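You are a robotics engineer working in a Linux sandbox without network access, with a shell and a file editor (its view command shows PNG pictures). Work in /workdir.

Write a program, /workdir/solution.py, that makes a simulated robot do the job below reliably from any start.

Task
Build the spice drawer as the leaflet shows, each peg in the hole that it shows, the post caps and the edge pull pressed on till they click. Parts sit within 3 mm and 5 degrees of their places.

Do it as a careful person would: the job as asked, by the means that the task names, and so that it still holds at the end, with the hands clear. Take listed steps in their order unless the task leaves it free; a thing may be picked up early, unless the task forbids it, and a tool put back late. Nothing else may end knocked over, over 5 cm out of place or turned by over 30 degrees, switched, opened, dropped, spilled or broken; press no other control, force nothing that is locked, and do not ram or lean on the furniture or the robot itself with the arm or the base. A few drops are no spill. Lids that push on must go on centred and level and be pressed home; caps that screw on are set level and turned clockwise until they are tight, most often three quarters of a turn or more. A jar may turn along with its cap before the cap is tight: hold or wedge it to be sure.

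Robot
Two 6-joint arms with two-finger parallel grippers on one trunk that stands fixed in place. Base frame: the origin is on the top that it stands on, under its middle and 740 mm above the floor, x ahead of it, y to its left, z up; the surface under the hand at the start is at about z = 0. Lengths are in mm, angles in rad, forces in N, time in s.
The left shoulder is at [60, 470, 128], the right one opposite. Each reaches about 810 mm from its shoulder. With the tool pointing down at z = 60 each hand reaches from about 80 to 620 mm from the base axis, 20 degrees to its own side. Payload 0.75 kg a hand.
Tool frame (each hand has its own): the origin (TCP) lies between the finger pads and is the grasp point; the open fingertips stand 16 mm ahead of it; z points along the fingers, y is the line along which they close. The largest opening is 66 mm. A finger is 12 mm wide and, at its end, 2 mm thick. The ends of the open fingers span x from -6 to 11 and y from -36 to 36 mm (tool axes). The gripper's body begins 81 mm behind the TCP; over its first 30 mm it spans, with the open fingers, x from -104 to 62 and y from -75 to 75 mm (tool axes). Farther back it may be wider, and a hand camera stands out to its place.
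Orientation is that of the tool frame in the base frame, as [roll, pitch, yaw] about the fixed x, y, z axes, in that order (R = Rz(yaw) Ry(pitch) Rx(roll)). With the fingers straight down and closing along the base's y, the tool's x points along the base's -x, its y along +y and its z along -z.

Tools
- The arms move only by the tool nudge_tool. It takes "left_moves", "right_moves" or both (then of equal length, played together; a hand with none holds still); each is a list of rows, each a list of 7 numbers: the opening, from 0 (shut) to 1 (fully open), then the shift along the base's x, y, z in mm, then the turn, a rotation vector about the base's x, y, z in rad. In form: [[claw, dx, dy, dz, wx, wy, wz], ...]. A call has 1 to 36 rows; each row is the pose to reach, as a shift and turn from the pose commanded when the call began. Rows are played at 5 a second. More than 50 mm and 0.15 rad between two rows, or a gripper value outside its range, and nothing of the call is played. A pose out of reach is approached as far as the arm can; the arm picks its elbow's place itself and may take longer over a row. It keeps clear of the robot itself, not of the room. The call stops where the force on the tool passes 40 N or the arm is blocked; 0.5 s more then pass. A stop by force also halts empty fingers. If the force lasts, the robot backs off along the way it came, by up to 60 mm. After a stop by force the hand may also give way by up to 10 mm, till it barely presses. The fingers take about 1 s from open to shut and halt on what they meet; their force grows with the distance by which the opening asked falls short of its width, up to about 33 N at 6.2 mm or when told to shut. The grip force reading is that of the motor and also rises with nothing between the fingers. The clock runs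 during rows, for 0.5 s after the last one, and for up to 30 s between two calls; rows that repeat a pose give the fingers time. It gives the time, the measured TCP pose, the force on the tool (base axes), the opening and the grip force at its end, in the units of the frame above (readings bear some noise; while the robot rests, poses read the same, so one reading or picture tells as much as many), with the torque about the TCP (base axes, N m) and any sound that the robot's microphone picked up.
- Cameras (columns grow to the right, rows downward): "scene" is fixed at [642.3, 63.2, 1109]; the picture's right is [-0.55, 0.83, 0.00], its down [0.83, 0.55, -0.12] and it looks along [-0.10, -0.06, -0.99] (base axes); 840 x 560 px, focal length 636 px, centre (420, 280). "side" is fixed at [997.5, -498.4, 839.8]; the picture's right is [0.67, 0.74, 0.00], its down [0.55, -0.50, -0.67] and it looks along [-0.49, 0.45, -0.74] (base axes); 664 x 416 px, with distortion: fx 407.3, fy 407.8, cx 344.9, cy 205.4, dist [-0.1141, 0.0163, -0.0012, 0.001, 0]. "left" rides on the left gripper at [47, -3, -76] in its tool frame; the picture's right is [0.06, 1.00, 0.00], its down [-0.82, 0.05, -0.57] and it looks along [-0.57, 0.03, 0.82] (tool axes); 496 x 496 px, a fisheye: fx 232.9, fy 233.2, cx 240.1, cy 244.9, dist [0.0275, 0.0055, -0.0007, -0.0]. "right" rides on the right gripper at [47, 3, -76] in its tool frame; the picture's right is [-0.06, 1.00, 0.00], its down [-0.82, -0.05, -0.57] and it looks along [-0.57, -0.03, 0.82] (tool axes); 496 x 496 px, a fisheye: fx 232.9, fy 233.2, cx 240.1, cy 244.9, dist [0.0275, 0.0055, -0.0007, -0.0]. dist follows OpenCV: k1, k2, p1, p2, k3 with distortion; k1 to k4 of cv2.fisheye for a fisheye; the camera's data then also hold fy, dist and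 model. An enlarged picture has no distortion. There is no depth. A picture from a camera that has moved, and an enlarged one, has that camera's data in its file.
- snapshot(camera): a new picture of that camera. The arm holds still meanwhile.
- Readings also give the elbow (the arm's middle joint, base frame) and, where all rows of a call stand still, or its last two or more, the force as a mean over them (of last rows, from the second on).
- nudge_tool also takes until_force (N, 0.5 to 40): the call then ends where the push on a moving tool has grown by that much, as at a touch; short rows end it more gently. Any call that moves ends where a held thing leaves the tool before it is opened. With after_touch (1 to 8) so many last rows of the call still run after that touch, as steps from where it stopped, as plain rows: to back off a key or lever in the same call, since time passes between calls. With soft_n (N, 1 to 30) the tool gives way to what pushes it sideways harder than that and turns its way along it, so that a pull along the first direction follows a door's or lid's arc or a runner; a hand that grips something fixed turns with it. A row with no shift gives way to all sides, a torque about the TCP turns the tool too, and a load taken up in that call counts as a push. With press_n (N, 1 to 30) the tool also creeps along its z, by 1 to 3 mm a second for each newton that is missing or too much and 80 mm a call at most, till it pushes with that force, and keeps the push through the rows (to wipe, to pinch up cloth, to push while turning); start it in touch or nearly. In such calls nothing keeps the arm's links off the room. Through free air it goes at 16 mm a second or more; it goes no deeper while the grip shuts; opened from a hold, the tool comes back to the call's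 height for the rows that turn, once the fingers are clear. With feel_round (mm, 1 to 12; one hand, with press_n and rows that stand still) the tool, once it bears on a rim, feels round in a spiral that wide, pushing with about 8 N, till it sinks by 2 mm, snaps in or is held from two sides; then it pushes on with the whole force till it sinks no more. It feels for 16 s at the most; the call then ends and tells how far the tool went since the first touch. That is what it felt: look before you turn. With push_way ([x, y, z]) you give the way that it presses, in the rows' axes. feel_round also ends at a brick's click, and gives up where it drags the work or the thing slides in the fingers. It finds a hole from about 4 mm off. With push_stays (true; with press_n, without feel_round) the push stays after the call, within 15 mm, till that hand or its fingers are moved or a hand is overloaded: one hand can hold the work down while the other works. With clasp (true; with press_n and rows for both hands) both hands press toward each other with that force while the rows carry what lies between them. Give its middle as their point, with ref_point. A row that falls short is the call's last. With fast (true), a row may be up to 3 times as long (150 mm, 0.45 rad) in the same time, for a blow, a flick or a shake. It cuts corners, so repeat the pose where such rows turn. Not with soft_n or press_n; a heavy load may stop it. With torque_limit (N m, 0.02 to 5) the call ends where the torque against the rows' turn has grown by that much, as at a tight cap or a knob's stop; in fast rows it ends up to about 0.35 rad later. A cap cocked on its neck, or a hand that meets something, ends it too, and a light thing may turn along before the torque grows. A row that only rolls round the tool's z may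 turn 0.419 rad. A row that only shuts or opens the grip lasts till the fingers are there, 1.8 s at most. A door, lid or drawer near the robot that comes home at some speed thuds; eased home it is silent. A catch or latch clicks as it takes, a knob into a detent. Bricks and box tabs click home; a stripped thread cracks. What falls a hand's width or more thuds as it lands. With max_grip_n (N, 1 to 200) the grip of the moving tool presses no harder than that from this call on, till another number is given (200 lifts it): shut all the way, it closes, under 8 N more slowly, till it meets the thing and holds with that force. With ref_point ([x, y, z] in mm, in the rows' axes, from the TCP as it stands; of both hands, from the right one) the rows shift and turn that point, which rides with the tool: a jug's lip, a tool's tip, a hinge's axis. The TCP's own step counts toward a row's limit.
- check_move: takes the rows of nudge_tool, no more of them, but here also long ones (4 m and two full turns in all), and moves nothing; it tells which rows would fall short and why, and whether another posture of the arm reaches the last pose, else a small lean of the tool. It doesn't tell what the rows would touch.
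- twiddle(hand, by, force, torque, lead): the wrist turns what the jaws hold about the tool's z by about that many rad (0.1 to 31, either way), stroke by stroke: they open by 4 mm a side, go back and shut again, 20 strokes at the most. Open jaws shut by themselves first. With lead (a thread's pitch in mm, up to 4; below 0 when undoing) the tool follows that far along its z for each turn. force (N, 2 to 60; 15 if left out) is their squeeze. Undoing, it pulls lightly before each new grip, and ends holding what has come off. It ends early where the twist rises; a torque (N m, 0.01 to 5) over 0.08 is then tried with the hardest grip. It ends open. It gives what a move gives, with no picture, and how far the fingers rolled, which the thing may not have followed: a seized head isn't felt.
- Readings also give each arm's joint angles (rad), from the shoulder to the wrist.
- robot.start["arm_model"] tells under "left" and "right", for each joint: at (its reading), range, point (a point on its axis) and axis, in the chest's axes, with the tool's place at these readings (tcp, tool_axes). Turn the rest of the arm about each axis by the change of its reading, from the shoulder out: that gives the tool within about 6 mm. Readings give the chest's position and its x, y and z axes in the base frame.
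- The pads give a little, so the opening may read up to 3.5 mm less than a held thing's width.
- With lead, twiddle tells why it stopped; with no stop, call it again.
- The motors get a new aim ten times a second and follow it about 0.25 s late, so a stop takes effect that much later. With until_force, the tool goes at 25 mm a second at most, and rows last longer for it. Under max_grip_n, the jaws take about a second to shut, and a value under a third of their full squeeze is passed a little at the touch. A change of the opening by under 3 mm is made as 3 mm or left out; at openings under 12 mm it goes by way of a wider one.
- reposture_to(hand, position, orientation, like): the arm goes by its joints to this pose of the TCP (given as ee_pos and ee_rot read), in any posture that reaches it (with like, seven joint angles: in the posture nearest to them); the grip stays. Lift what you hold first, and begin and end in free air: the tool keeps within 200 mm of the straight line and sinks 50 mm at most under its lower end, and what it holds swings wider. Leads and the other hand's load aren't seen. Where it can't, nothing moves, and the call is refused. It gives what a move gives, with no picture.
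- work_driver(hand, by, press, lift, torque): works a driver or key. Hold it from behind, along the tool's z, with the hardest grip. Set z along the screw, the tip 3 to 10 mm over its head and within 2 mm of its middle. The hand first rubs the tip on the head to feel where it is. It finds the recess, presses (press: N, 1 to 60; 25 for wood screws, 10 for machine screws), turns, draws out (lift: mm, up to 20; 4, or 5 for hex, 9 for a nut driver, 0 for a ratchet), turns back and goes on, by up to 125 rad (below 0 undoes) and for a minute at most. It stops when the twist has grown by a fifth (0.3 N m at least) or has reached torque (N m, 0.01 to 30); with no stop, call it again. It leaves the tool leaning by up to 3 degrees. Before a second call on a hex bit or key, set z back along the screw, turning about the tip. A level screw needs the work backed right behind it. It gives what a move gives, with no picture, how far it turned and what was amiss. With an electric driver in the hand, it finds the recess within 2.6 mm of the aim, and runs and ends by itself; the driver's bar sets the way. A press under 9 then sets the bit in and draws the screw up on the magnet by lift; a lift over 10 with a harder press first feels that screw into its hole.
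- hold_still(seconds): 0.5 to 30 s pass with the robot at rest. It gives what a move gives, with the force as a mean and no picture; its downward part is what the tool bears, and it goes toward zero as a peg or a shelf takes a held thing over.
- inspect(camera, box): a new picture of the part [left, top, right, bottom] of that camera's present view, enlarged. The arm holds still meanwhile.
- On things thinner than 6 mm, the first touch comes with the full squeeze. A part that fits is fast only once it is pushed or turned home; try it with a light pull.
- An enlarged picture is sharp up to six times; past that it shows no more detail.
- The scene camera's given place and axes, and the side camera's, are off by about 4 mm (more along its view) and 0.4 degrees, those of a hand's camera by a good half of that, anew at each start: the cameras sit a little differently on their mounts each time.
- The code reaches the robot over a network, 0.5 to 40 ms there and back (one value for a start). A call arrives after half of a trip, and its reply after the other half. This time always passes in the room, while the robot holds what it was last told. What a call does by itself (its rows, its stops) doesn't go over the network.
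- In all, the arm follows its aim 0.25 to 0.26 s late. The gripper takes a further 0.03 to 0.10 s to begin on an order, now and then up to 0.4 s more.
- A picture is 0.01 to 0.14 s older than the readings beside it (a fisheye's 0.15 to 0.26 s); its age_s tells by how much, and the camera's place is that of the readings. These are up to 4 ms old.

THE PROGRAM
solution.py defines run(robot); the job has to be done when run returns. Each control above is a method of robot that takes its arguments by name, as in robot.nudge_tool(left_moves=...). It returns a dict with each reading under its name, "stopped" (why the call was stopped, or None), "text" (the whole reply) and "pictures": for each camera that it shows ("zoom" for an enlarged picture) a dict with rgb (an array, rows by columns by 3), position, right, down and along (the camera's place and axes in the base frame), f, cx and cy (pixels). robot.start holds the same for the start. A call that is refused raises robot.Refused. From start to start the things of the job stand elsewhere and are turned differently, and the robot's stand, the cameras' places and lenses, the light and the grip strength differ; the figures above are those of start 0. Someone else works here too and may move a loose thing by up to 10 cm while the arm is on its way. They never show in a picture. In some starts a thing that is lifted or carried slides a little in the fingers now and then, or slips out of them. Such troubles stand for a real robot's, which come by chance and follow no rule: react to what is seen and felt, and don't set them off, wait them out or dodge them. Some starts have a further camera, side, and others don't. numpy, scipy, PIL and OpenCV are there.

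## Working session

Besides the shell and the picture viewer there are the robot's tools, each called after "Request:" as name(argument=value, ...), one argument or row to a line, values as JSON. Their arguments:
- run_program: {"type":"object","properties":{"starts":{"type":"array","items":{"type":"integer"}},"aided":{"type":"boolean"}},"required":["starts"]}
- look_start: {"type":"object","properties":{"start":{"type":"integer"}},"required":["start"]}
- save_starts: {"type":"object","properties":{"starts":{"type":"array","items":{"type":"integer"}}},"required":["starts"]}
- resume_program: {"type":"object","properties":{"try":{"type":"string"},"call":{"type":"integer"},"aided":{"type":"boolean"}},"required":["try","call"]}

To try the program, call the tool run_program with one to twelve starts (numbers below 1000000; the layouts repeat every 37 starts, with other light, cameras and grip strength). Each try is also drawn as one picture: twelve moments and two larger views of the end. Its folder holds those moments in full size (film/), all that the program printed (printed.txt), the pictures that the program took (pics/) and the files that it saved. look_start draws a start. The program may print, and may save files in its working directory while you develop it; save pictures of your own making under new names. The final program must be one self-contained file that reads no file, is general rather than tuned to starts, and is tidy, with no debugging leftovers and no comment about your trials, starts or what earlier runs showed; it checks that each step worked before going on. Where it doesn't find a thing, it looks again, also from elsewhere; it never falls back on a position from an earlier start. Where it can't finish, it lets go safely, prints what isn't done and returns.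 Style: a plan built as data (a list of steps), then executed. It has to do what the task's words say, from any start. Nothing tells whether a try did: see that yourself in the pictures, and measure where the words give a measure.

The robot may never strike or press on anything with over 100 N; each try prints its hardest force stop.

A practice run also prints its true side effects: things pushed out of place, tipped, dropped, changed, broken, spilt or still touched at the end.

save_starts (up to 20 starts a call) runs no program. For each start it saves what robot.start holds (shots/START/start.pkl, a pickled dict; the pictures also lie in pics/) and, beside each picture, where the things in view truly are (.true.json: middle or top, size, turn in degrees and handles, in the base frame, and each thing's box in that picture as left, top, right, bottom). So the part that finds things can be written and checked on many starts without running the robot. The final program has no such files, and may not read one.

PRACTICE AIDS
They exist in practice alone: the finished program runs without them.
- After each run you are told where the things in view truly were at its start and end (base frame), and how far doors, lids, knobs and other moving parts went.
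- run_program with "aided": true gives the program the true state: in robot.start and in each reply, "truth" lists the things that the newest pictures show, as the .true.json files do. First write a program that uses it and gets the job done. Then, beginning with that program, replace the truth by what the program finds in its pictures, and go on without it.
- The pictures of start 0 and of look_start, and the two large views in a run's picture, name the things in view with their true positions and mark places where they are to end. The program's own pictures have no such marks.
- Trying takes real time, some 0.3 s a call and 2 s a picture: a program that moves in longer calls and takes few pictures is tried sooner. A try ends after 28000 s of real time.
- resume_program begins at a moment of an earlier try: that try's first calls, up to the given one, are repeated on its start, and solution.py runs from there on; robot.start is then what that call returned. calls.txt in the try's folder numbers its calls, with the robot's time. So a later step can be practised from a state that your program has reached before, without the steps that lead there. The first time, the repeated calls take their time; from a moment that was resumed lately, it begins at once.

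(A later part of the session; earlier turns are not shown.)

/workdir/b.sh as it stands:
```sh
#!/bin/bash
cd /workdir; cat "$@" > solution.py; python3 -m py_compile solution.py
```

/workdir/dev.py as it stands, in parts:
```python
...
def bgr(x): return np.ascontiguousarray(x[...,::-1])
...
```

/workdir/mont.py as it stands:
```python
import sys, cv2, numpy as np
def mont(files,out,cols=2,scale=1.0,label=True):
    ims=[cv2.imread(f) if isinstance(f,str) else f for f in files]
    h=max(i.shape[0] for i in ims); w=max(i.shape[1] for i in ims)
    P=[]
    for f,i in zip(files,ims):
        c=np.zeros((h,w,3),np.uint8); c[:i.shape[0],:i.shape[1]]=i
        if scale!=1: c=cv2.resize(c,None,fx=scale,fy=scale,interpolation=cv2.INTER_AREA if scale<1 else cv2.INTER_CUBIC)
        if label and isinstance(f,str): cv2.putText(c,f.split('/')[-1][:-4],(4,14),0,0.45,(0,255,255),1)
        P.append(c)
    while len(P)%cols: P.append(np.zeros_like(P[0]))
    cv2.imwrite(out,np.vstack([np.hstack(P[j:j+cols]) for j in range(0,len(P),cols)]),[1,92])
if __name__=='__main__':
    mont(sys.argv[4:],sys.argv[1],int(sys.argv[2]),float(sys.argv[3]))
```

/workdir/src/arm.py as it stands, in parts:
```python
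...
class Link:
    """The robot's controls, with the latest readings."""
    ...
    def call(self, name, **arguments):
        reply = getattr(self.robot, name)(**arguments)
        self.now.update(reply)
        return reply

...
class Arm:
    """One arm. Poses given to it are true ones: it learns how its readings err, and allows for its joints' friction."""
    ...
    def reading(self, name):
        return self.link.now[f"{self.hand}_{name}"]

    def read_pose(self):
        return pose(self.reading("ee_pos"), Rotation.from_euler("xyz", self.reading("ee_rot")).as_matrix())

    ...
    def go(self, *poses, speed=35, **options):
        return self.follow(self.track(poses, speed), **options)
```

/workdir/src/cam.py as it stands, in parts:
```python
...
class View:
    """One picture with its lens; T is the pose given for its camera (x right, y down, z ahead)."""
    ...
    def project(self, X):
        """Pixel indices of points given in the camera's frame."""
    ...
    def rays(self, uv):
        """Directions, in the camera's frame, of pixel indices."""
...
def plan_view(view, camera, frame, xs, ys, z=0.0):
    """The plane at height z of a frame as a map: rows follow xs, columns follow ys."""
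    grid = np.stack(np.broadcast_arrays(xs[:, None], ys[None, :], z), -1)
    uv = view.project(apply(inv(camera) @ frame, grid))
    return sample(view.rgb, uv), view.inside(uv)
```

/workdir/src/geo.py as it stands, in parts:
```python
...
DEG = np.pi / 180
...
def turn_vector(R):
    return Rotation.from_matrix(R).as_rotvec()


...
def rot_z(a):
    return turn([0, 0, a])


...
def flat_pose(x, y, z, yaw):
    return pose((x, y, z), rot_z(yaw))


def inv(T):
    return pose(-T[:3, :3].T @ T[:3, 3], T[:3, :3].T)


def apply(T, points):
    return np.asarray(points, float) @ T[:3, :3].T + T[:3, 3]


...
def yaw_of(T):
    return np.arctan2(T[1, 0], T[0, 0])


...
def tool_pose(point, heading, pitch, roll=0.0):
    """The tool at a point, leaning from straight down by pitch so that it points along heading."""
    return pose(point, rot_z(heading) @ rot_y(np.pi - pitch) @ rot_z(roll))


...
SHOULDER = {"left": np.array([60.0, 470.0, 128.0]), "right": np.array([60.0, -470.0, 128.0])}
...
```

```bash
cd /workdir && cat > /tmp/a.py <<'E'
from dev import *
R=pickle.load(open('runs/012_start2/data.pkl','rb'))
np.set_printoptions(precision=1)
V=[View(r[3]) for r in R]
g=[cv2.GaussianBlur(cv2.cvtColor(v.rgb,cv2.COLOR_RGB2GRAY).astype(np.float32),(0,0),2) for v in V]
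cv2.imwrite('v/a.jpg',bgr(V[0].rgb))
v=V[0]; ray=v.T[:3,:3]@v.rays(np.array([248.,248.])); X=v.T[:3,3]+ray*(22-v.T[2,3])/ray[2]
mount=inv(R[0][2])@v.T
print('mm/px',np.linalg.norm(X-v.T[:3,3])/v.f)
W=np.eye(2,3,dtype=np.float32); k=np.linalg.norm(X-v.T[:3,3])/v.f
for i,(r,im) in enumerate(zip(R,g)):
    try: _,W=cv2.findTransformECC(g[0],im,W,cv2.MOTION_EUCLIDEAN,(3,100,1e-6),None,1)
    except Exception as e: print('x')
    s=W@[248,248,1]-248
    p=v.project(apply(inv(r[2]@mount),X))-248
    p2=v.project(apply(inv(V[i].T),X))-248
    print(r[0],'img',s*k,'rot %.1f'%(W[1,0]*1e3),'pose',p*k,'cam',p2*k,'J',(r[1]-R[0][1])*1e3)
E
./py /tmp/a.py 2>&1 | grep -v Warn
```

```text
mm/px 0.71879364219396
0 img [-0. -0.] rot -0.0 pose [-6.7e+04 -1.9e+08] cam [-6.7e+04 -1.9e+08] J [0. 0. 0. 0. 0. 0.]
z img [ 0.5 -6.7] rot 1.4 pose [ 1.5e+05 -1.8e+08] cam [-8.8e+04 -1.8e+08] J [ 0. -2.  2.  0. -3.  0.]
z img [ 0.4 -6.5] rot 1.3 pose [ 1.1e+05 -1.8e+08] cam [ 2.6e+04 -1.8e+08] J [ 0. -2.  2.  0. -3.  0.]
z img [ 0.2 -4.1] rot 0.0 pose [-1.8e+05 -1.8e+08] cam [-8.8e+04 -1.8e+08] J [ 0. -2. 10.  0. -7.  0.]
z img [ 0.2 -3.7] rot -0.1 pose [-1.8e+05 -1.8e+08] cam [-1.1e+05 -1.8e+08] J [ 0. -2. 10.  0. -7.  0.]
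z img [ 0.1 -3.6] rot -0.1 pose [-1.8e+05 -1.8e+08] cam [-4.0e+04 -1.8e+08] J [ 0. -2. 10.  0. -7.  0.]
z img [ 0.1 -3.5] rot -0.1 pose [-2.2e+05 -1.8e+08] cam [-7.1e+04 -1.8e+08] J [ 0. -2. 10.  0. -7.  0.]
z img [ 0.1 -3.4] rot -0.1 pose [ 4.9e+05 -1.8e+08] cam [-1.1e+05 -1.8e+08] J [ 0. -2. 12.  0. -7.  0.]
z img [-3.5 -2. ] rot -8.9 pose [ 8.6e+05 -1.8e+08] cam [ 8.5e+05 -1.8e+08] J [  0.  -2.  12.  16.  -7. -12.]
z img [-4.3 -1.8] rot -8.8 pose [ 1.4e+06 -1.8e+08] cam [ 1.2e+06 -1.8e+08] J [  0.  -4.  12.  17.  -7. -14.]
z img [-4.3 -1.7] rot -8.9 pose [ 1.4e+06 -1.8e+08] cam [ 1.3e+06 -1.8e+08] J [  0.  -4.  12.  17.  -7. -14.]
z img [-4.2 -0.7] rot -9.3 pose [ 1.0e+06 -1.8e+08] cam [ 1.3e+06 -1.8e+08] J [  0.  -4.  14.  17.  -7. -16.]
z img [-4.2 -0.4] rot -9.4 pose [ 1.1e+06 -1.8e+08] cam [ 1.4e+06 -1.8e+08] J [  0.  -4.  15.  17.  -7. -16.]
z img [-4.2 -0.3] rot -9.5 pose [ 1.1e+06 -1.8e+08] cam [ 1.4e+06 -1.8e+08] J [  0.  -4.  15.  17.  -7. -16.]
z img [-4.2 -0.3] rot -9.4 pose [ 1.1e+06 -1.8e+08] cam [ 1.4e+06 -1.8e+08] J [  0.  -4.  15.  17.  -7. -16.]
z img [-8.1  0.2] rot -8.5 pose [ 4.0e+06 -1.8e+08] cam [ 3.5e+06 -1.8e+08] J [  0.  -4.  15.  23.  -7. -26.]
z img [-9.2  0.5] rot -9.5 pose [ 3.1e+06 -1.8e+08] cam [ 3.4e+06 -1.8e+08] J [  0.  -4.  15.  24.  -7. -26.]
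z img [-9.1  0.5] rot -9.5 pose [ 3.2e+06 -1.8e+08] cam [ 3.4e+06 -1.8e+08] J [  0.  -6.  15.  24.  -7. -26.]
z img [-9.2  0.6] rot -9.4 pose [ 3.2e+06 -1.8e+08] cam [ 3.5e+06 -1.8e+08] J [  0.  -6.  15.  24.  -7. -26.]
z img [-9.1  0.6] rot -9.4 pose [ 3.2e+06 -1.8e+08] cam [ 3.5e+06 -1.8e+08] J [  0.  -6.  15.  24.  -7. -26.]
z img [-9.1  0.5] rot -9.5 pose [ 3.3e+06 -1.8e+08] cam [ 3.5e+06 -1.8e+08] J [  0.  -6.  15.  24.  -7. -26.]
z img [-9.1  0.5] rot -9.5 pose [ 3.3e+06 -1.8e+08] cam [ 3.5e+06 -1.8e+08] J [  0.  -6.  15.  24.  -7. -26.]
z img [-9.   0.5] rot -9.4 pose [ 3.3e+06 -1.8e+08] cam [ 3.5e+06 -1.8e+08] J [  0.  -6.  17.  24.  -7. -26.]
z img [-13.6   0.6] rot -4.1 pose [ 5.8e+06 -1.8e+08] cam [ 6.2e+06 -1.8e+08] J [  0.  -6.  17.  23.  -7. -33.]
z img [-13.5   2.7] rot -4.8 pose [ 5.8e+06 -1.9e+08] cam [ 6.2e+06 -1.9e+08] J [  0.  -6.  17.  23.  -3. -33.]
rep img [-18.3 -13.8] rot 9.8 pose [ 8.7e+06 -1.9e+08] cam [ 8.8e+06 -1.9e+08] J [  0. -28.  19.  23.  -3. -42.]
rep img [-21.1  -9.2] rot 3.3 pose [ 9.7e+06 -1.9e+08] cam [ 9.8e+06 -1.9e+08] J [  0. -26.  19.  35.  -2. -50.]
rep img [-22. -16.] rot 6.4 pose [ 1.0e+07 -1.8e+08] cam [ 1.0e+07 -1.8e+08] J [ -2. -30.  22.  33. -10. -52.]
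rep img [-18.8 -10.6] rot 8.4 pose [ 1.0e+07 -1.9e+08] cam [ 9.7e+06 -1.9e+08] J [ -2. -26.  22.  26.  -5. -45.]
rep img [-17.8 -11.2] rot 6.6 pose [ 9.4e+06 -1.9e+08] cam [ 9.0e+06 -1.9e+08] J [ -2. -26.  22.  26.  -7. -43.]
rep img [-17.2  -3.5] rot -1.4 pose [ 8.8e+06 -1.9e+08] cam [ 8.4e+06 -1.9e+08] J [ -2. -25.  22.  33.   2. -47.]
rep img [-20.3 -11.5] rot 5.7 pose [ 1.0e+07 -1.9e+08] cam [ 1.0e+07 -1.9e+08] J [ -2. -28.  22.  31.  -7. -50.]
rep img [-17.8  -7.1] rot 3.2 pose [ 9.5e+06 -1.9e+08] cam [ 9.1e+06 -1.9e+08] J [ -2. -26.  24.  28.  -3. -45.]
rep img [-20.6  -2. ] rot 2.8 pose [ 1.0e+07 -1.9e+08] cam [ 1.0e+07 -1.9e+08] J [ -2. -23.  19.  31.   5. -50.]
rep img [-15.6  -8. ] rot 4.1 pose [ 8.3e+06 -1.9e+08] cam [ 8.0e+06 -1.9e+08] J [ -2. -25.  17.  26.   4. -42.]
rep img [-19.8  -8.9] rot 2.9 pose [ 9.5e+06 -1.9e+08] cam [ 9.6e+06 -1.9e+08] J [ -2. -23.  15.  35.   0. -50.]
rep img [-17.5 -15.8] rot 7.9 pose [ 8.9e+06 -1.9e+08] cam [ 8.6e+06 -1.9e+08] J [ -2. -28.  19.  28.  -7. -43.]
still img [-17.1 -15.1] rot 7.2 pose [ 9.0e+06 -1.9e+08] cam [ 8.6e+06 -1.9e+08] J [ -2. -28.  21.  28.  -7. -43.]
still img [-17.1 -14.5] rot 6.9 pose [ 8.8e+06 -1.9e+08] cam [ 8.5e+06 -1.9e+08] J [ -2. -28.  21.  28.  -7. -43.]
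still img [-17.1 -13.9] rot 6.6 pose [ 8.1e+06 -1.9e+08] cam [ 8.5e+06 -1.9e+08] J [ -2. -28.  21.  28.  -7. -43.]
still img [-17.  -13.4] rot 6.3 pose [ 8.1e+06 -1.9e+08] cam [ 8.5e+06 -1.9e+08] J [ -2. -28.  21.  28.  -7. -43.]
still img [-16.9 -12.9] rot 6.0 pose [ 8.1e+06 -1.9e+08] cam [ 8.5e+06 -1.9e+08] J [ -2. -26.  22.  28.  -7. -43.]
still img [-16.9 -12.5] rot 5.7 pose [ 8.2e+06 -1.9e+08] cam [ 8.5e+06 -1.9e+08] J [ -2. -26.  22.  28.  -7. -43.]
still img [-16.8 -12. ] rot 5.5 pose [ 8.2e+06 -1.9e+08] cam [ 8.5e+06 -1.9e+08] J [ -2. -26.  22.  28.  -7. -43.]
still img [-16.8 -11.6] rot 5.2 pose [ 8.3e+06 -1.9e+08] cam [ 8.5e+06 -1.9e+08] J [ -2. -26.  22.  28.  -7. -43.]
still img [-16.7 -11.3] rot 4.9 pose [ 8.2e+06 -1.9e+08] cam [ 8.4e+06 -1.9e+08] J [ -2. -26.  22.  28.  -7. -43.]
still img [-16.7 -10.9] rot 4.8 pose [ 8.3e+06 -1.9e+08] cam [ 8.4e+06 -1.9e+08] J [ -2. -26.  22.  28.  -7. -43.]
still img [-16.6 -10.6] rot 4.5 pose [ 8.2e+06 -1.9e+08] cam [ 8.4e+06 -1.9e+08] J [ -2. -26.  22.  28.  -7. -43.]
still img [-16.6 -10.2] rot 4.3 pose [ 8.6e+06 -1.9e+08] cam [ 8.3e+06 -1.9e+08] J [ -2. -25.  22.  28.  -7. -43.]
```

```bash
cd /workdir && cat > exp/e4.py <<'E'
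import pickle
def run(robot):
    L=Link(robot); A={h:Arm(L,h) for h in SHOULDER}
    A['right'].go(tool_pose((300,-400,250),0,0.2)); a=A['left']
    T=tool_pose((520,60,130),-.8,.7); a.go(tool_pose((450,200,220),-.6,.6),T)
    def J(): return np.array(a.reading('joint angles'))[[0,1,3,4,5,6]]*[-1,1,1,-1,1,-1]
    R=[]
    def rec(tag): R.append((tag,J(),a.read_pose()))
    rec('0')
    for k in range(10):
        L.call('nudge_tool',left_moves=[[1.0,0,s*10,s*25,0,0,0] for s in (1,1,.8,.6,.4,.3,.2,.1,0,0)]); rec('rep')
    for k in range(10):
        L.call('nudge_tool',left_moves=[[1.0,0,s*10,s*25,0,0,0] for s in (1,1,0,0)]); rec('fast')
    for k in range(10):
        L.call('nudge_tool',left_moves=[[1.0,0,s*10,s*25,0,0,0] for s in [1,1]+list(np.linspace(.5,0,25))]); rec('slow')
    for k in range(10):
        L.call('nudge_tool',left_moves=[[1.0,0,0,s*3,0,0,0] for s in (1,1,0,0)]); rec('small')
    for k in range(30):
        L.call('nudge_tool',left_moves=[[1.0,0,0,-.5,0,0,0]]); rec('down')
    pickle.dump(R,open('data.pkl','wb'))
E
./b.sh src/geo.py src/cam.py src/arm.py exp/e4.py
cat > /tmp/a.py <<'E'
from dev import *
R=pickle.load(open(sorted(glob.glob('runs/*/data.pkl'))[-1],'rb'))
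np.set_printoptions(precision=1)
for r in R: print(r[0],(r[1]-R[0][1])*1e3,r[2][:3,3]-R[0][2][:3,3],1e3*turn_vector(r[2][:3,:3]@R[0][2][:3,:3].T))
E
```

```text
(no output)
```

Request:
run_program(
  starts=[2],
)

```text
start 2: the program ran to its end; ended at 141 s after 72 calls; force stops 0; side effects: none; picture: runs/013_start2/film.png
truly, at the start (base frame, mm): drawer bottom middle [504.0, 0.0, 11.0], turned 94.0 degrees; corner post middle [410.0, 194.0, 52.0], turned 90.0 degrees; corner post middle [410.0, 248.0, 52.0], turned 90.0 degrees; corner post middle [410.0, 302.0, 52.0], turned 90.0 degrees; corner post middle [410.0, 356.0, 52.0], turned 90.0 degrees; jar peg middle [666.0, 59.0, 34.0], turned -40.0 degrees; jar peg middle [480.0, 248.0, 41.0], turned 90.0 degrees; jar peg middle [480.0, 302.0, 41.0], turned 90.0 degrees; jar peg middle [258.0, 272.0, 34.0], turned -9.0 degrees; short divider middle [625.0, -410.0, 36.0], turned 90.0 degrees; short divider middle [625.0, -260.0, 36.0], turned 90.0 degrees; long divider middle [572.0, -335.0, 36.0], turned 90.0 degrees; plain side panel middle [525.0, -335.0, 44.0], turned 90.0 degrees; ribbed side panel middle [477.0, -335.0, 44.0], turned 90.0 degrees; back panel middle [427.0, -335.0, 44.0], turned 90.0 degrees; oak front panel middle [372.0, -335.0, 44.0], turned 90.0 degrees
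truly, at the end (base frame, mm): drawer bottom middle [504.0, 0.0, 11.0], turned 94.0 degrees; corner post middle [410.0, 194.0, 52.0], turned 90.0 degrees; corner post middle [410.0, 248.0, 52.0], turned 90.0 degrees; corner post middle [410.0, 302.0, 52.0], turned 90.0 degrees; corner post middle [410.0, 356.0, 52.0], turned 90.0 degrees; jar peg middle [666.0, 59.0, 34.0], turned -40.0 degrees; jar peg middle [480.0, 248.0, 41.0], turned 90.0 degrees; jar peg middle [480.0, 302.0, 41.0], turned 90.0 degrees; jar peg middle [258.0, 272.0, 34.0], turned -9.0 degrees; short divider middle [625.0, -410.0, 36.0], turned 90.0 degrees; short divider middle [625.0, -260.0, 36.0], turned 90.0 degrees; long divider middle [572.0, -335.0, 36.0], turned 90.0 degrees; plain side panel middle [525.0, -335.0, 44.0], turned 90.0 degrees; ribbed side panel middle [477.0, -335.0, 44.0], turned 90.0 degrees; back panel middle [427.0, -335.0, 44.0], turned 90.0 degrees; oak front panel middle [372.0, -335.0, 44.0], turned 90.0 degrees
```

```bash
cd /workdir && ./py /tmp/a.py | tr -s ' '
```

```text
0 [0. 0. 0. 0. 0. 0.] [0. 0. 0.] [0. 0. 0.]
rep [ 5. -19. 0. -4. 9. 2.] [ 1.2 2.3 11.3] [-9. -6.6 1.7]
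rep [ 2. -23. 4. -2. 7. 0.] [ 0. 1.7 12.2] [-11.1 -8.6 1.7]
rep [ 5. -23. 5. -6. 7. 4.] [ 0.3 3. 11.7] [-10.4 -7.9 1.7]
rep [ 3. -19. -2. -4. 9. 2.] [ 1. 1.9 12. ] [-10.4 -7.9 1.7]
rep [ 3. -23. 0. -2. 11. 0.] [ 0.4 2.5 12.4] [-10.4 -7.9 1.7]
rep [ 5. -21. 2. -6. 7. 4.] [ 1.2 2.8 11.9] [-11.1 -8.6 1.7]
rep [ 3. -21. 4. -2. 6. -1.] [ 0.2 1.8 11.1] [-9.7 -7.3 2.7]
rep [ 2. -21. 4. 0. 7. -1.] [-0.3 1.5 11.6] [-9.7 -7.3 2.7]
rep [ 3. -23. 4. -2. 9. -1.] [-0.3 2.5 11.9] [-8.2 -5.9 2.7]
rep [ 5. -19. 4. -4. 7. 2.] [ 0.4 2.7 10.1] [-7.5 -5.2 1.7]
fast [ 2. -23. 9. -2. 2. -1.] [-0.6 1.5 10.6] [-11.1 -8.6 1.7]
fast [ 3. -21. 7. -4. 7. 2.] [-0.6 3.1 9.1] [-7.2 -2.7 0.4]
fast [ 3. -18. 2. -4. 11. 2.] [0.1 2.3 9.3] [-7.2 -2.7 0.4]
fast [ 5. -12. 0. -4. 16. 2.] [0.5 3.3 6.4] [-0.7 3.6 2.5]
fast [ 3. -16. -3. -4. 9. 2.] [ 1.3 1.5 10.5] [-8.2 -5.9 1.7]
fast [ 9. -19. -2. -7. 11. 4.] [ 2.8 3.6 12. ] [-10.7 -6.2 4.4]
fast [ 7. -16. -2. -9. 7. 9.] [ 2.4 2.8 10.5] [-10.8 -6.1 0.4]
fast [ 5. -16. -2. -6. 13. 4.] [0.9 2.6 8.9] [-5.7 -1.3 0.4]
fast [ 3. -19. 0. -4. 9. 2.] [ 0.8 2.2 11.4] [-9.7 -7.2 1.7]
fast [ 0. -21. 2. 0. 7. -3.] [-0.5 0.8 11.9] [-11.1 -8.6 -0.3]
slow [ 3. -19. 4. -2. 7. 0.] [0.5 2.6 9.9] [-7.5 -5.2 3.7]
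slow [ 3. -23. 5. -2. 6. 0.] [-0.1 2.4 11.1] [-9.7 -7.2 1.7]
slow [ 5. -21. 2. -4. 7. 2.] [ 0.8 2.5 11.5] [-9.7 -7.2 1.7]
slow [ 3. -21. 4. -4. 6. 2.] [ 0.9 2.4 11. ] [-9.7 -7.2 1.7]
slow [ 3. -23. 7. -2. 4. 0.] [-0.4 2.5 10.7] [-9.7 -7.2 1.7]
slow [ 3. -21. 7. -2. 6. 0.] [-0.3 2.8 10. ] [-8.1 -4.6 1.1]
slow [ 3. -23. 7. -2. 7. 0.] [-0.6 3.1 10.4] [-8.1 -4.6 1.1]
slow [ 3. -23. 9. -2. 6. 0.] [-0.6 3.2 9.6] [-6.1 -3.8 1.7]
slow [ 3. -23. 9. -2. 6. 0.] [-0.7 2.9 10. ] [-7.5 -5.2 1.7]
slow [ 3. -21. 7. -2. 9. 0.] [-0.6 3.2 9.1] [-5.2 -1.8 3.1]
small [ 3. -21. 7. 0. 7. -1.] [-0.9 2.9 8.9] [-5.2 -1.8 2.1]
small [ 2. -21. 9. 0. 4. -3.] [-1. 2.3 8.7] [-6.1 -3.8 2.7]
small [ 2. -21. 11. 0. 4. -3.] [-1.1 2.2 8.4] [-6.1 -3.8 2.7]
small [ 2. -19. 11. 0. 4. -3.] [-1.4 2.3 8. ] [-5.9 -2.5 1.1]
small [ 2. -19. 11. 0. 6. -3.] [-1.7 2.2 7.7] [-6.4 -2. 2.4]
small [ 2. -19. 11. 0. 9. -3.] [-1.8 2.5 7.3] [-3.6 0.8 2.4]
small [ 2. -19. 9. 0. 9. -3.] [-1.8 2.4 7.3] [-3.6 0.8 0.4]
small [ 2. -19. 9. 0. 7. -3.] [-1.7 2.3 7.2] [-3.6 0.8 0.4]
small [ 0. -19. 9. 0. 7. -3.] [-1.8 2.3 7.1] [-3.6 0.8 0.4]
small [ 0. -19. 9. 0. 7. -3.] [-1.6 2.3 7.1] [-2.5 -0.3 1.7]
down [ 0. -18. 9. 0. 6. -3.] [-1.4 2.1 7.2] [-3.9 -1.7 1.7]
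down [ 0. -18. 9. 0. 6. -3.] [-1.5 2. 7.2] [-3.9 -1.7 1.7]
down [ 0. -18. 9. 0. 4. -3.] [-1.2 1.8 6.8] [-5.2 -1.8 1.1]
down [ 0. -18. 9. 0. 4. -3.] [-1.3 1.7 6.5] [-5.2 -1.8 1.1]
down [ 0. -16. 9. 0. 0. -3.] [-0.9 1.5 6.7] [-6.6 -3.2 1.1]
down [ 0. -16. 9. 0. -1. -3.] [-0.9 1.4 6.7] [-7.5 -5.2 1.7]
down [ 0. -16. 9. -2. -1. -3.] [-1.3 0.9 6.5] [-9.7 -3. 1.2]
down [ 0. -16. 11. -4. -3. -3.] [-1. 0.7 6.7] [-10.4 -3.7 3.2]
down [ 0. -14. 11. -4. -5. -3.] [-0.7 0.8 5.8] [-10.4 -3.7 3.2]
down [ 0. -14. 11. -4. -5. -3.] [-0.8 0.6 5. ] [-9.7 -3. 3.2]
down [ 0. -12. 11. -4. -5. -3.] [-0.8 0.6 4.8] [-9.7 -3. 3.2]
down [ 0. -12. 11. -4. -8. -3.] [-0.6 0.4 4.7] [-10.4 -3.7 3.2]
down [ 0. -12. 14. -4. -12. -1.] [-0.8 0.8 3.9] [-10.4 -3.7 3.2]
down [ 0. -12. 14. -4. -12. -1.] [-0.8 0.9 3.7] [-10.4 -3.7 3.2]
down [ 0. -11. 14. -4. -14. -1.] [-0.7 0.7 2.1] [-9.7 -3. 3.2]
down [ 0. -11. 16. -6. -14. -1.] [-0.8 0.6 1.9] [-9.7 -3. 3.2]
down [ 0. -9. 16. -6. -15. -1.] [-0.7 0.5 1.9] [-10.4 -3.7 3.2]
down [ 0. -9. 18. -6. -17. -1.] [-1. 0.8 0.8] [-9.7 -3. 3.2]
down [ 0. -9. 19. -6. -17. -1.] [-1. 0.8 0.6] [-9.7 -3. 3.2]
down [ 0. -9. 19. -6. -17. 0.] [-1.1 0.8 0.4] [-9.7 -3. 3.2]
down [ 0. -9. 19. -6. -21. 0.] [-0.8 0.6 0.5] [-11.1 -4.4 3.2]
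down [ 0. -9. 19. -6. -21. 0.] [-0.9 0.6 0.3] [-11.1 -4.4 3.2]
down [ 0. -7. 21. -7. -22. 0.] [-0.6 0.4 -0.6] [-11.1 -4.4 3.2]
down [ 0. -7. 25. -7. -28. 0.] [-0.8 0.6 -1.7] [-11.1 -4.4 3.2]
down [ 0. -7. 25. -7. -28. 0.] [-1. 0.9 -2.5] [-9.7 -3. 3.2]
down [ 0. -5. 25. -7. -28. 2.] [-1.1 0.8 -2.7] [-9.7 -3. 3.2]
down [ 0. -5. 25. -7. -29. 2.] [-0.9 0.7 -2.6] [-11.1 -4.4 2.2]
down [ 0. -5. 28. -9. -31. 2.] [-1.1 0.8 -3.5] [-11.1 -4.4 2.2]
down [ 0. -5. 28. -9. -31. 2.] [-1.2 0.8 -3.7] [-11.1 -4.4 2.2]
down [ 0. -5. 28. -9. -31. 2.] [-1.2 0.8 -3.9] [-11.1 -4.4 2.2]
```

```bash
cd /workdir && cat > /tmp/a.py <<'E'
from dev import *
rows=[]
for s in range(37):
    T=json.load(open(f'shots/{s}/pics/000_scene.true.json'))
    T=T if isinstance(T,list) else T['things']
    seen={}
    for c in ('scene','side','left','right'):
        try:
            t=json.load(open(f'shots/{s}/pics/000_{c}.true.json')); t=t if isinstance(t,list) else t['things']
            for x in t: seen[(x['name'],tuple(x['centre']))]=x
        except Exception as e: pass
    T=list(seen.values())
    g=lambda n:[x for x in T if x['name']==n]
    b=g('drawer bottom')[0]; po=sorted(g('corner post'),key=lambda x:x['centre'][1]); oak=g('oak front panel'); ps=g('plain side panel')
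    f=lambda x:'%d,%d'%tuple(x['centre'][:2])
    print(s,'B',f(b),int(b['yaw']-90),'post',f(po[0]),int(po[0]['yaw']-90),'rack',f(ps[0]) if ps else '?','oak',(f(oak[0]),oak[0]['centre'][2],oak[0]['yaw'],oak[0]['tilt']) if oak and abs(oak[0]['centre'][1]-ps[0]['centre'][1])+abs(oak[0]['centre'][2]-44)>1 else '-','pegs',[f(x) for x in g('jar peg') if x['centre'][2]<38])
E
./py /tmp/a.py | tr -d "'"
```

```text
0 B 489,-21 -1 post 401,197 1 rack 525,-335 oak - pegs [304,250, 619,429]
1 B 512,-37 3 post 410,194 0 rack 525,-335 oak (287,-360, 11.0, -97.0, 90) pegs [499,483, 583,140]
2 B 504,0 4 post 410,194 0 rack 525,-335 oak - pegs [666,59, 258,272]
3 B 503,19 1 post 407,249 0 rack 525,-285 oak (292,-322, 11.0, -98.0, 90) pegs [483,205, 670,172]
4 B 530,-11 -8 post 410,194 0 rack 525,-335 oak (289,-324, 41.0, 161.0, 3) pegs [671,181, 549,436]
5 B 499,-16 3 post 409,199 1 rack 525,-335 oak - pegs [671,-71, 360,448]
6 B 535,-14 9 post 410,194 0 rack 525,-335 oak - pegs [513,441, 374,415]
7 B 520,-22 1 post 407,204 -1 rack 525,-335 oak (281,-405, 35.0, -92.0, 0) pegs [672,-92, 333,209]
8 B 487,-64 3 post 410,144 0 rack 525,-385 oak (307,-447, 41.0, -137.0, 4) pegs [658,51, 378,376]
9 B 524,-83 5 post 410,144 0 rack 525,-385 oak - pegs [507,368, 344,62]
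10 B 516,-38 -2 post 410,194 0 rack 525,-335 oak - pegs [676,243, 327,339]
11 B 479,-62 1 post 405,147 -2 rack 525,-385 oak - pegs [654,-120, 651,50]
12 B 499,-3 0 post 410,194 0 rack 525,-335 oak - pegs [220,316, 335,393]
13 B 481,-38 -2 post 410,194 0 rack 525,-335 oak (287,-327, 41.0, 166.0, 3) pegs [509,443, 224,252]
14 B 493,-1 2 post 405,200 0 rack 525,-335 oak (286,-335, 41.0, 14.0, 3) pegs [651,133, 225,273]
15 B 450,-88 1 post 360,144 0 rack 475,-385 oak - pegs [622,55, 226,198]
16 B 490,-52 -1 post 410,144 0 rack 525,-385 oak - pegs [642,-37, 322,183]
17 B 493,-23 7 post 410,194 0 rack 525,-335 oak - pegs [685,110, 464,476]
18 B 478,-45 -2 post 410,194 0 rack 525,-335 oak (314,-393, 35.0, -67.0, 0) pegs [628,-83, 682,263]
19 B 498,-59 -4 post 410,144 0 rack 525,-385 oak - pegs [334,264, 663,55]
20 B 532,-59 -9 post 410,144 0 rack 525,-385 oak (211,-445, 35.0, 112.0, 0) pegs [528,427, 338,241]
21 B 453,-67 -6 post 350,155 -1 rack 475,-385 oak - pegs [617,71, 175,171]
22 B 452,-69 1 post 360,144 0 rack 475,-385 oak (197,-428, 35.0, -73.0, 0) pegs [385,376, 288,399]
23 B 477,-12 4 post 405,199 0 rack 525,-335 oak (250,-367, 35.0, -58.0, 0) pegs [585,490, 636,23]
24 B 487,-64 5 post 410,144 0 rack 525,-385 oak - pegs [222,248, 661,380]
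25 B 461,-82 -4 post 360,144 0 rack 475,-385 oak - pegs [528,92, 200,325]
26 B 538,-14 -4 post 410,194 0 rack 525,-335 oak - pegs [429,438, 289,277]
27 B 525,48 -3 post 410,244 0 rack 525,-285 oak (267,-362, 35.0, 72.0, 0) pegs [386,502, 573,475]
28 B 490,1 -3 post 400,205 -2 rack 525,-335 oak (284,-394, 35.0, -52.0, 0) pegs [681,-30, 328,270]
29 B 478,-14 -7 post 410,194 0 rack 525,-335 oak - pegs [196,386, 683,280]
30 B 486,-59 -2 post 408,144 2 rack 525,-385 oak - pegs [670,17, 173,161]
31 B 500,-70 0 post 410,144 0 rack 525,-385 oak - pegs [648,-99, 413,374]
32 B 500,-38 -1 post 410,194 0 rack 525,-335 oak - pegs [328,379, 521,476]
33 B 480,-31 -1 post 408,192 0 rack 525,-335 oak (224,-394, 35.0, -64.0, 0) pegs [642,78, 274,292]
34 B 488,-78 3 post 410,144 0 rack 525,-385 oak - pegs [676,-19, 643,69]
35 B 491,61 -1 post 410,294 0 rack 525,-235 oak (284,-280, 41.0, 30.0, 3) pegs [530,233, 686,367]
36 B 496,-40 2 post 403,191 1 rack 525,-335 oak (291,-389, 40.0, -127.0, 4) pegs [413,433, 664,98]
```

```bash
cd /workdir && ls runs/005_start2/pics | head -30 | tr '\n' ' '; python3 mont.py v/a.jpg 3 1.0 runs/005_start2/pics/000_left.png runs/005_start2/pics/000_right.png $(ls runs/005_start2/pics/*_left.png | sed -n '3p;8p') $(ls runs/005_start2/pics/*_right.png | sed -n '3p;8p')
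```

```text
000_left.json 000_left.png 000_right.json 000_right.png 000_scene.json 000_scene.png 000_side.json 000_side.png 003_scene.json 003_scene.png 004_zoom.json 004_zoom.png 007_left.json 007_left.png 008_zoom.json 008_zoom.png 011_left.json 011_left.png 012_zoom.json 012_zoom.png 014_left.json 014_left.png 015_zoom.json 015_zoom.png 017_left.json 017_left.png 018_zoom.json 018_zoom.png 021_left.json 021_left.png 
```

View /workdir/v/a.jpg

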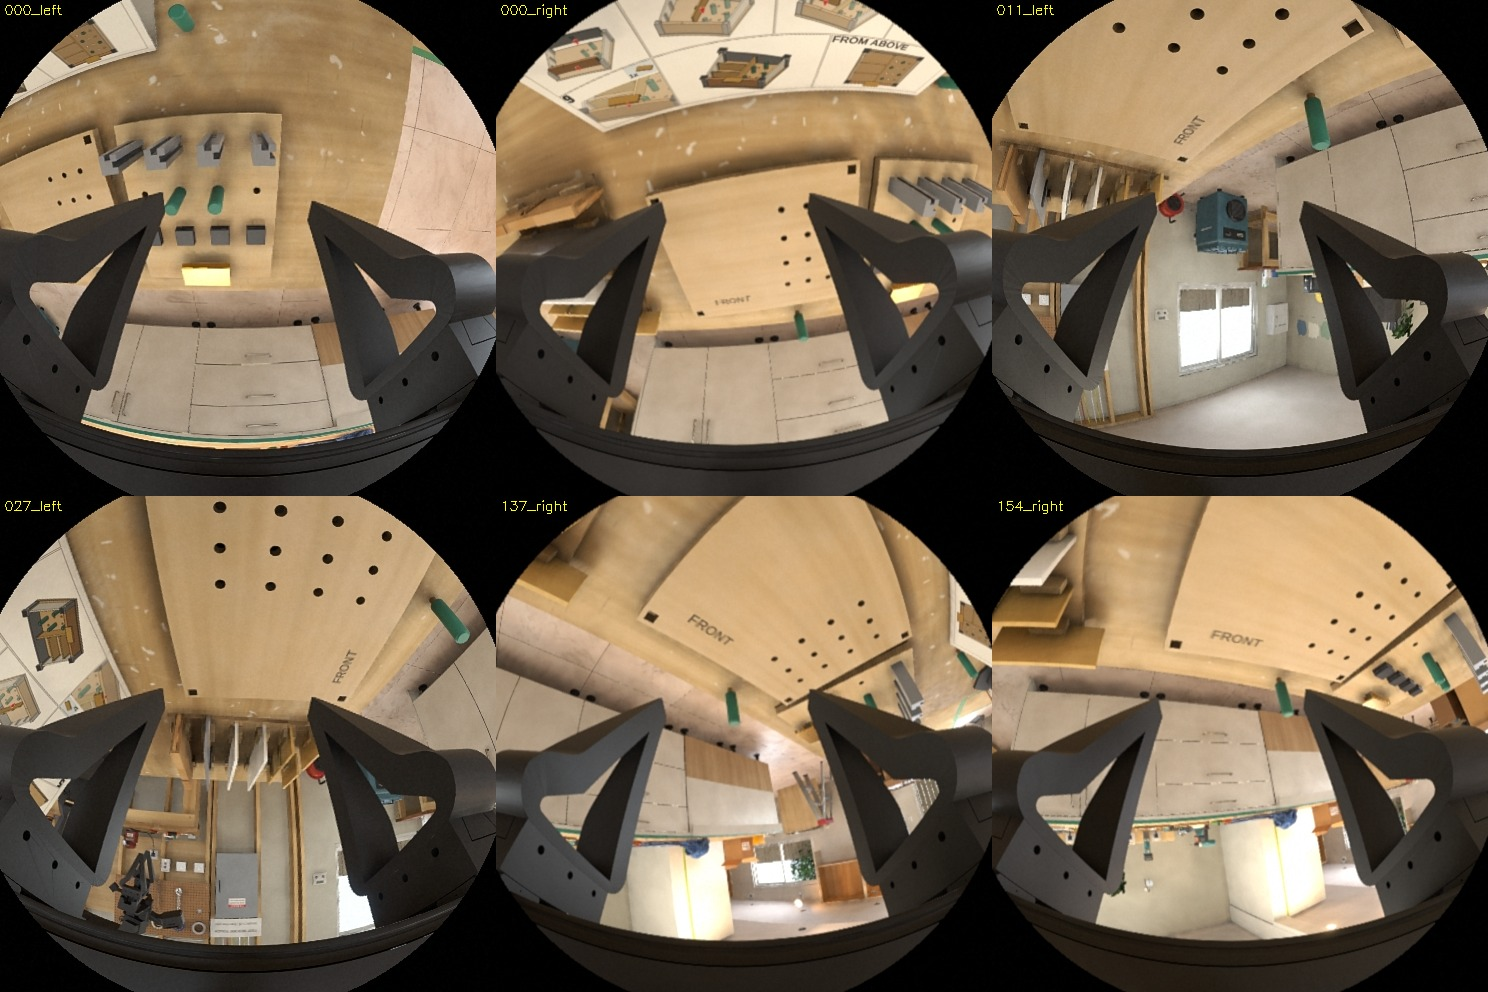

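```bash
cd /workdir && cat > src/find.py <<'E'


# ---------------------------------------------------------------- finding things in the scene camera

BOARD_TOP = 22.0


def dark_spots(view, camera, xs, ys, z, size):
    """A map of the plane at height z that tells how much darker than their surroundings small spots are."""
    plan, seen = plan_view(view, camera, np.eye(4), xs, ys, z)
    grey = np.log(plan.sum(2, dtype=np.float32) + 60)
    disc = cv2.getStructuringElement(cv2.MORPH_ELLIPSE, (size, size))
    return np.clip(cv2.GaussianBlur(cv2.morphologyEx(grey, cv2.MORPH_BLACKHAT, disc), (0, 0), 1.0), 0, 0.35) * seen


def spot_board(view, camera):
    """The rough pose of the drawer bottom, from its pattern of holes, and how well that pattern shows."""
    xs, ys = np.arange(50, 900, 2.0), np.arange(-600, 600, 2.0)
    spots = dark_spots(view, camera, xs, ys, BOARD_TOP, 11)
    between = [(x + 22, y) for x, y in HOLES] + [(x, y - 17) for x, y in HOLES]
    marks = [(x, y, 1.0) for x, y in HOLES] + [(x, y, 1.5) for x, y in SOCKETS] + [(x, y, -0.6) for x, y in between]
    best, m = (-1.0, None), 90
    for yaw in np.arange(-60, 61, 1.5) * DEG:
        score = np.zeros((len(xs) - 2 * m, len(ys) - 2 * m), np.float32)
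        for x, y, weight in marks:
            i, j = np.round(rot_z(yaw)[:2, :2] @ [x, y] / 2).astype(int) + m
            score += weight * spots[i:i + score.shape[0], j:j + score.shape[1]]
        i, j = np.unravel_index(score.argmax(), score.shape)
        if score[i, j] > best[0]:
            best = score[i, j], flat_pose(xs[i + m], ys[j + m], BOARD_TOP, yaw)
    return best[1], best[0] / (18 * 0.35)
E
cat > /tmp/a.py <<'E'
from dev import *
for s in range(37):
    st=pickle.load(open(f'shots/{s}/start.pkl','rb')); v=View(st['pictures']['scene'])
    T=json.load(open(f'shots/{s}/pics/000_scene.true.json')); T=T if isinstance(T,list) else T['things']
    b=[x for x in T if x['name']=='drawer bottom'][0]
    t=time.time(); B,sc=spot_board(v,v.T)
    print(s,B[:2,3]-b['centre'][:2],'%.1f %.2f %.2f'%(yaw_of(B)/DEG-b['yaw']+90,sc,time.time()-t),end=' | ')
E
./py /tmp/a.py
```

```text
0 [-3. -3.] -0.5 0.97 0.19 | 1 [ 2. -5.] 0.0 0.96 0.17 | 2 [-4. -4.] 0.5 0.96 0.18 | 3 [-3. -5.] 0.5 0.97 0.18 | 4 [-4. -5.] 0.5 0.97 0.18 | 5 [-5. -4.] 0.0 0.97 0.19 | 6 [ 3. -6.] 0.0 0.95 0.18 | 7 [-8. -2.] -1.0 0.97 0.18 | 8 [-3.  4.] 0.0 0.96 0.18 | 9 [-2.  1.] -0.5 0.96 0.18 | 10 [-8. 10.] 0.5 0.96 0.18 | 11 [ 3. -2.] 2.0 0.96 0.19 | 12 [-1.  1.] 0.0 0.97 0.19 | 13 [  1. -22.] 2.0 0.96 0.20 | 14 [9. 7.] 1.0 0.95 0.19 | 15 [-14.   2.] 0.5 0.95 0.18 | 16 [-10.  -4.] 1.0 0.96 0.19 | 17 [-1.  3.] 0.5 0.97 0.18 | 18 [-2.  3.] 2.0 0.96 0.19 | 19 [-10.  -9.] 1.0 0.95 0.18 | 20 [-8. -3.] 0.0 0.97 0.19 | 21 [-3. -1.] 1.5 0.95 0.19 | 22 [0. 3.] 0.5 0.97 0.18 | 23 [-3. -4.] 0.5 0.96 0.18 | 24 [-9. -6.] 1.0 0.97 0.18 | 25 [-1.  2.] 1.0 0.95 0.18 | 26 [2. 2.] 1.0 0.96 0.18 | 27 [ -1. -10.] 0.0 0.96 0.18 | 28 [ 10. -15.] -1.5 0.96 0.18 | 29 [0. 2.] 1.0 0.96 0.18 | 30 [-6. -5.] 0.5 0.96 0.19 | 31 [-6.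  6.] 0.0 0.96 0.18 | 32 [ -8. -10.] 1.0 0.96 0.18 | 33 [-10.   3.] 1.0 0.97 0.18 | 34 [-4.  0.] 0.0 0.96 0.18 | 35 [-3.  3.] 1.0 0.97 0.18 | 36 [ 6. -6.] 1.0 0.95 0.18 | 
```

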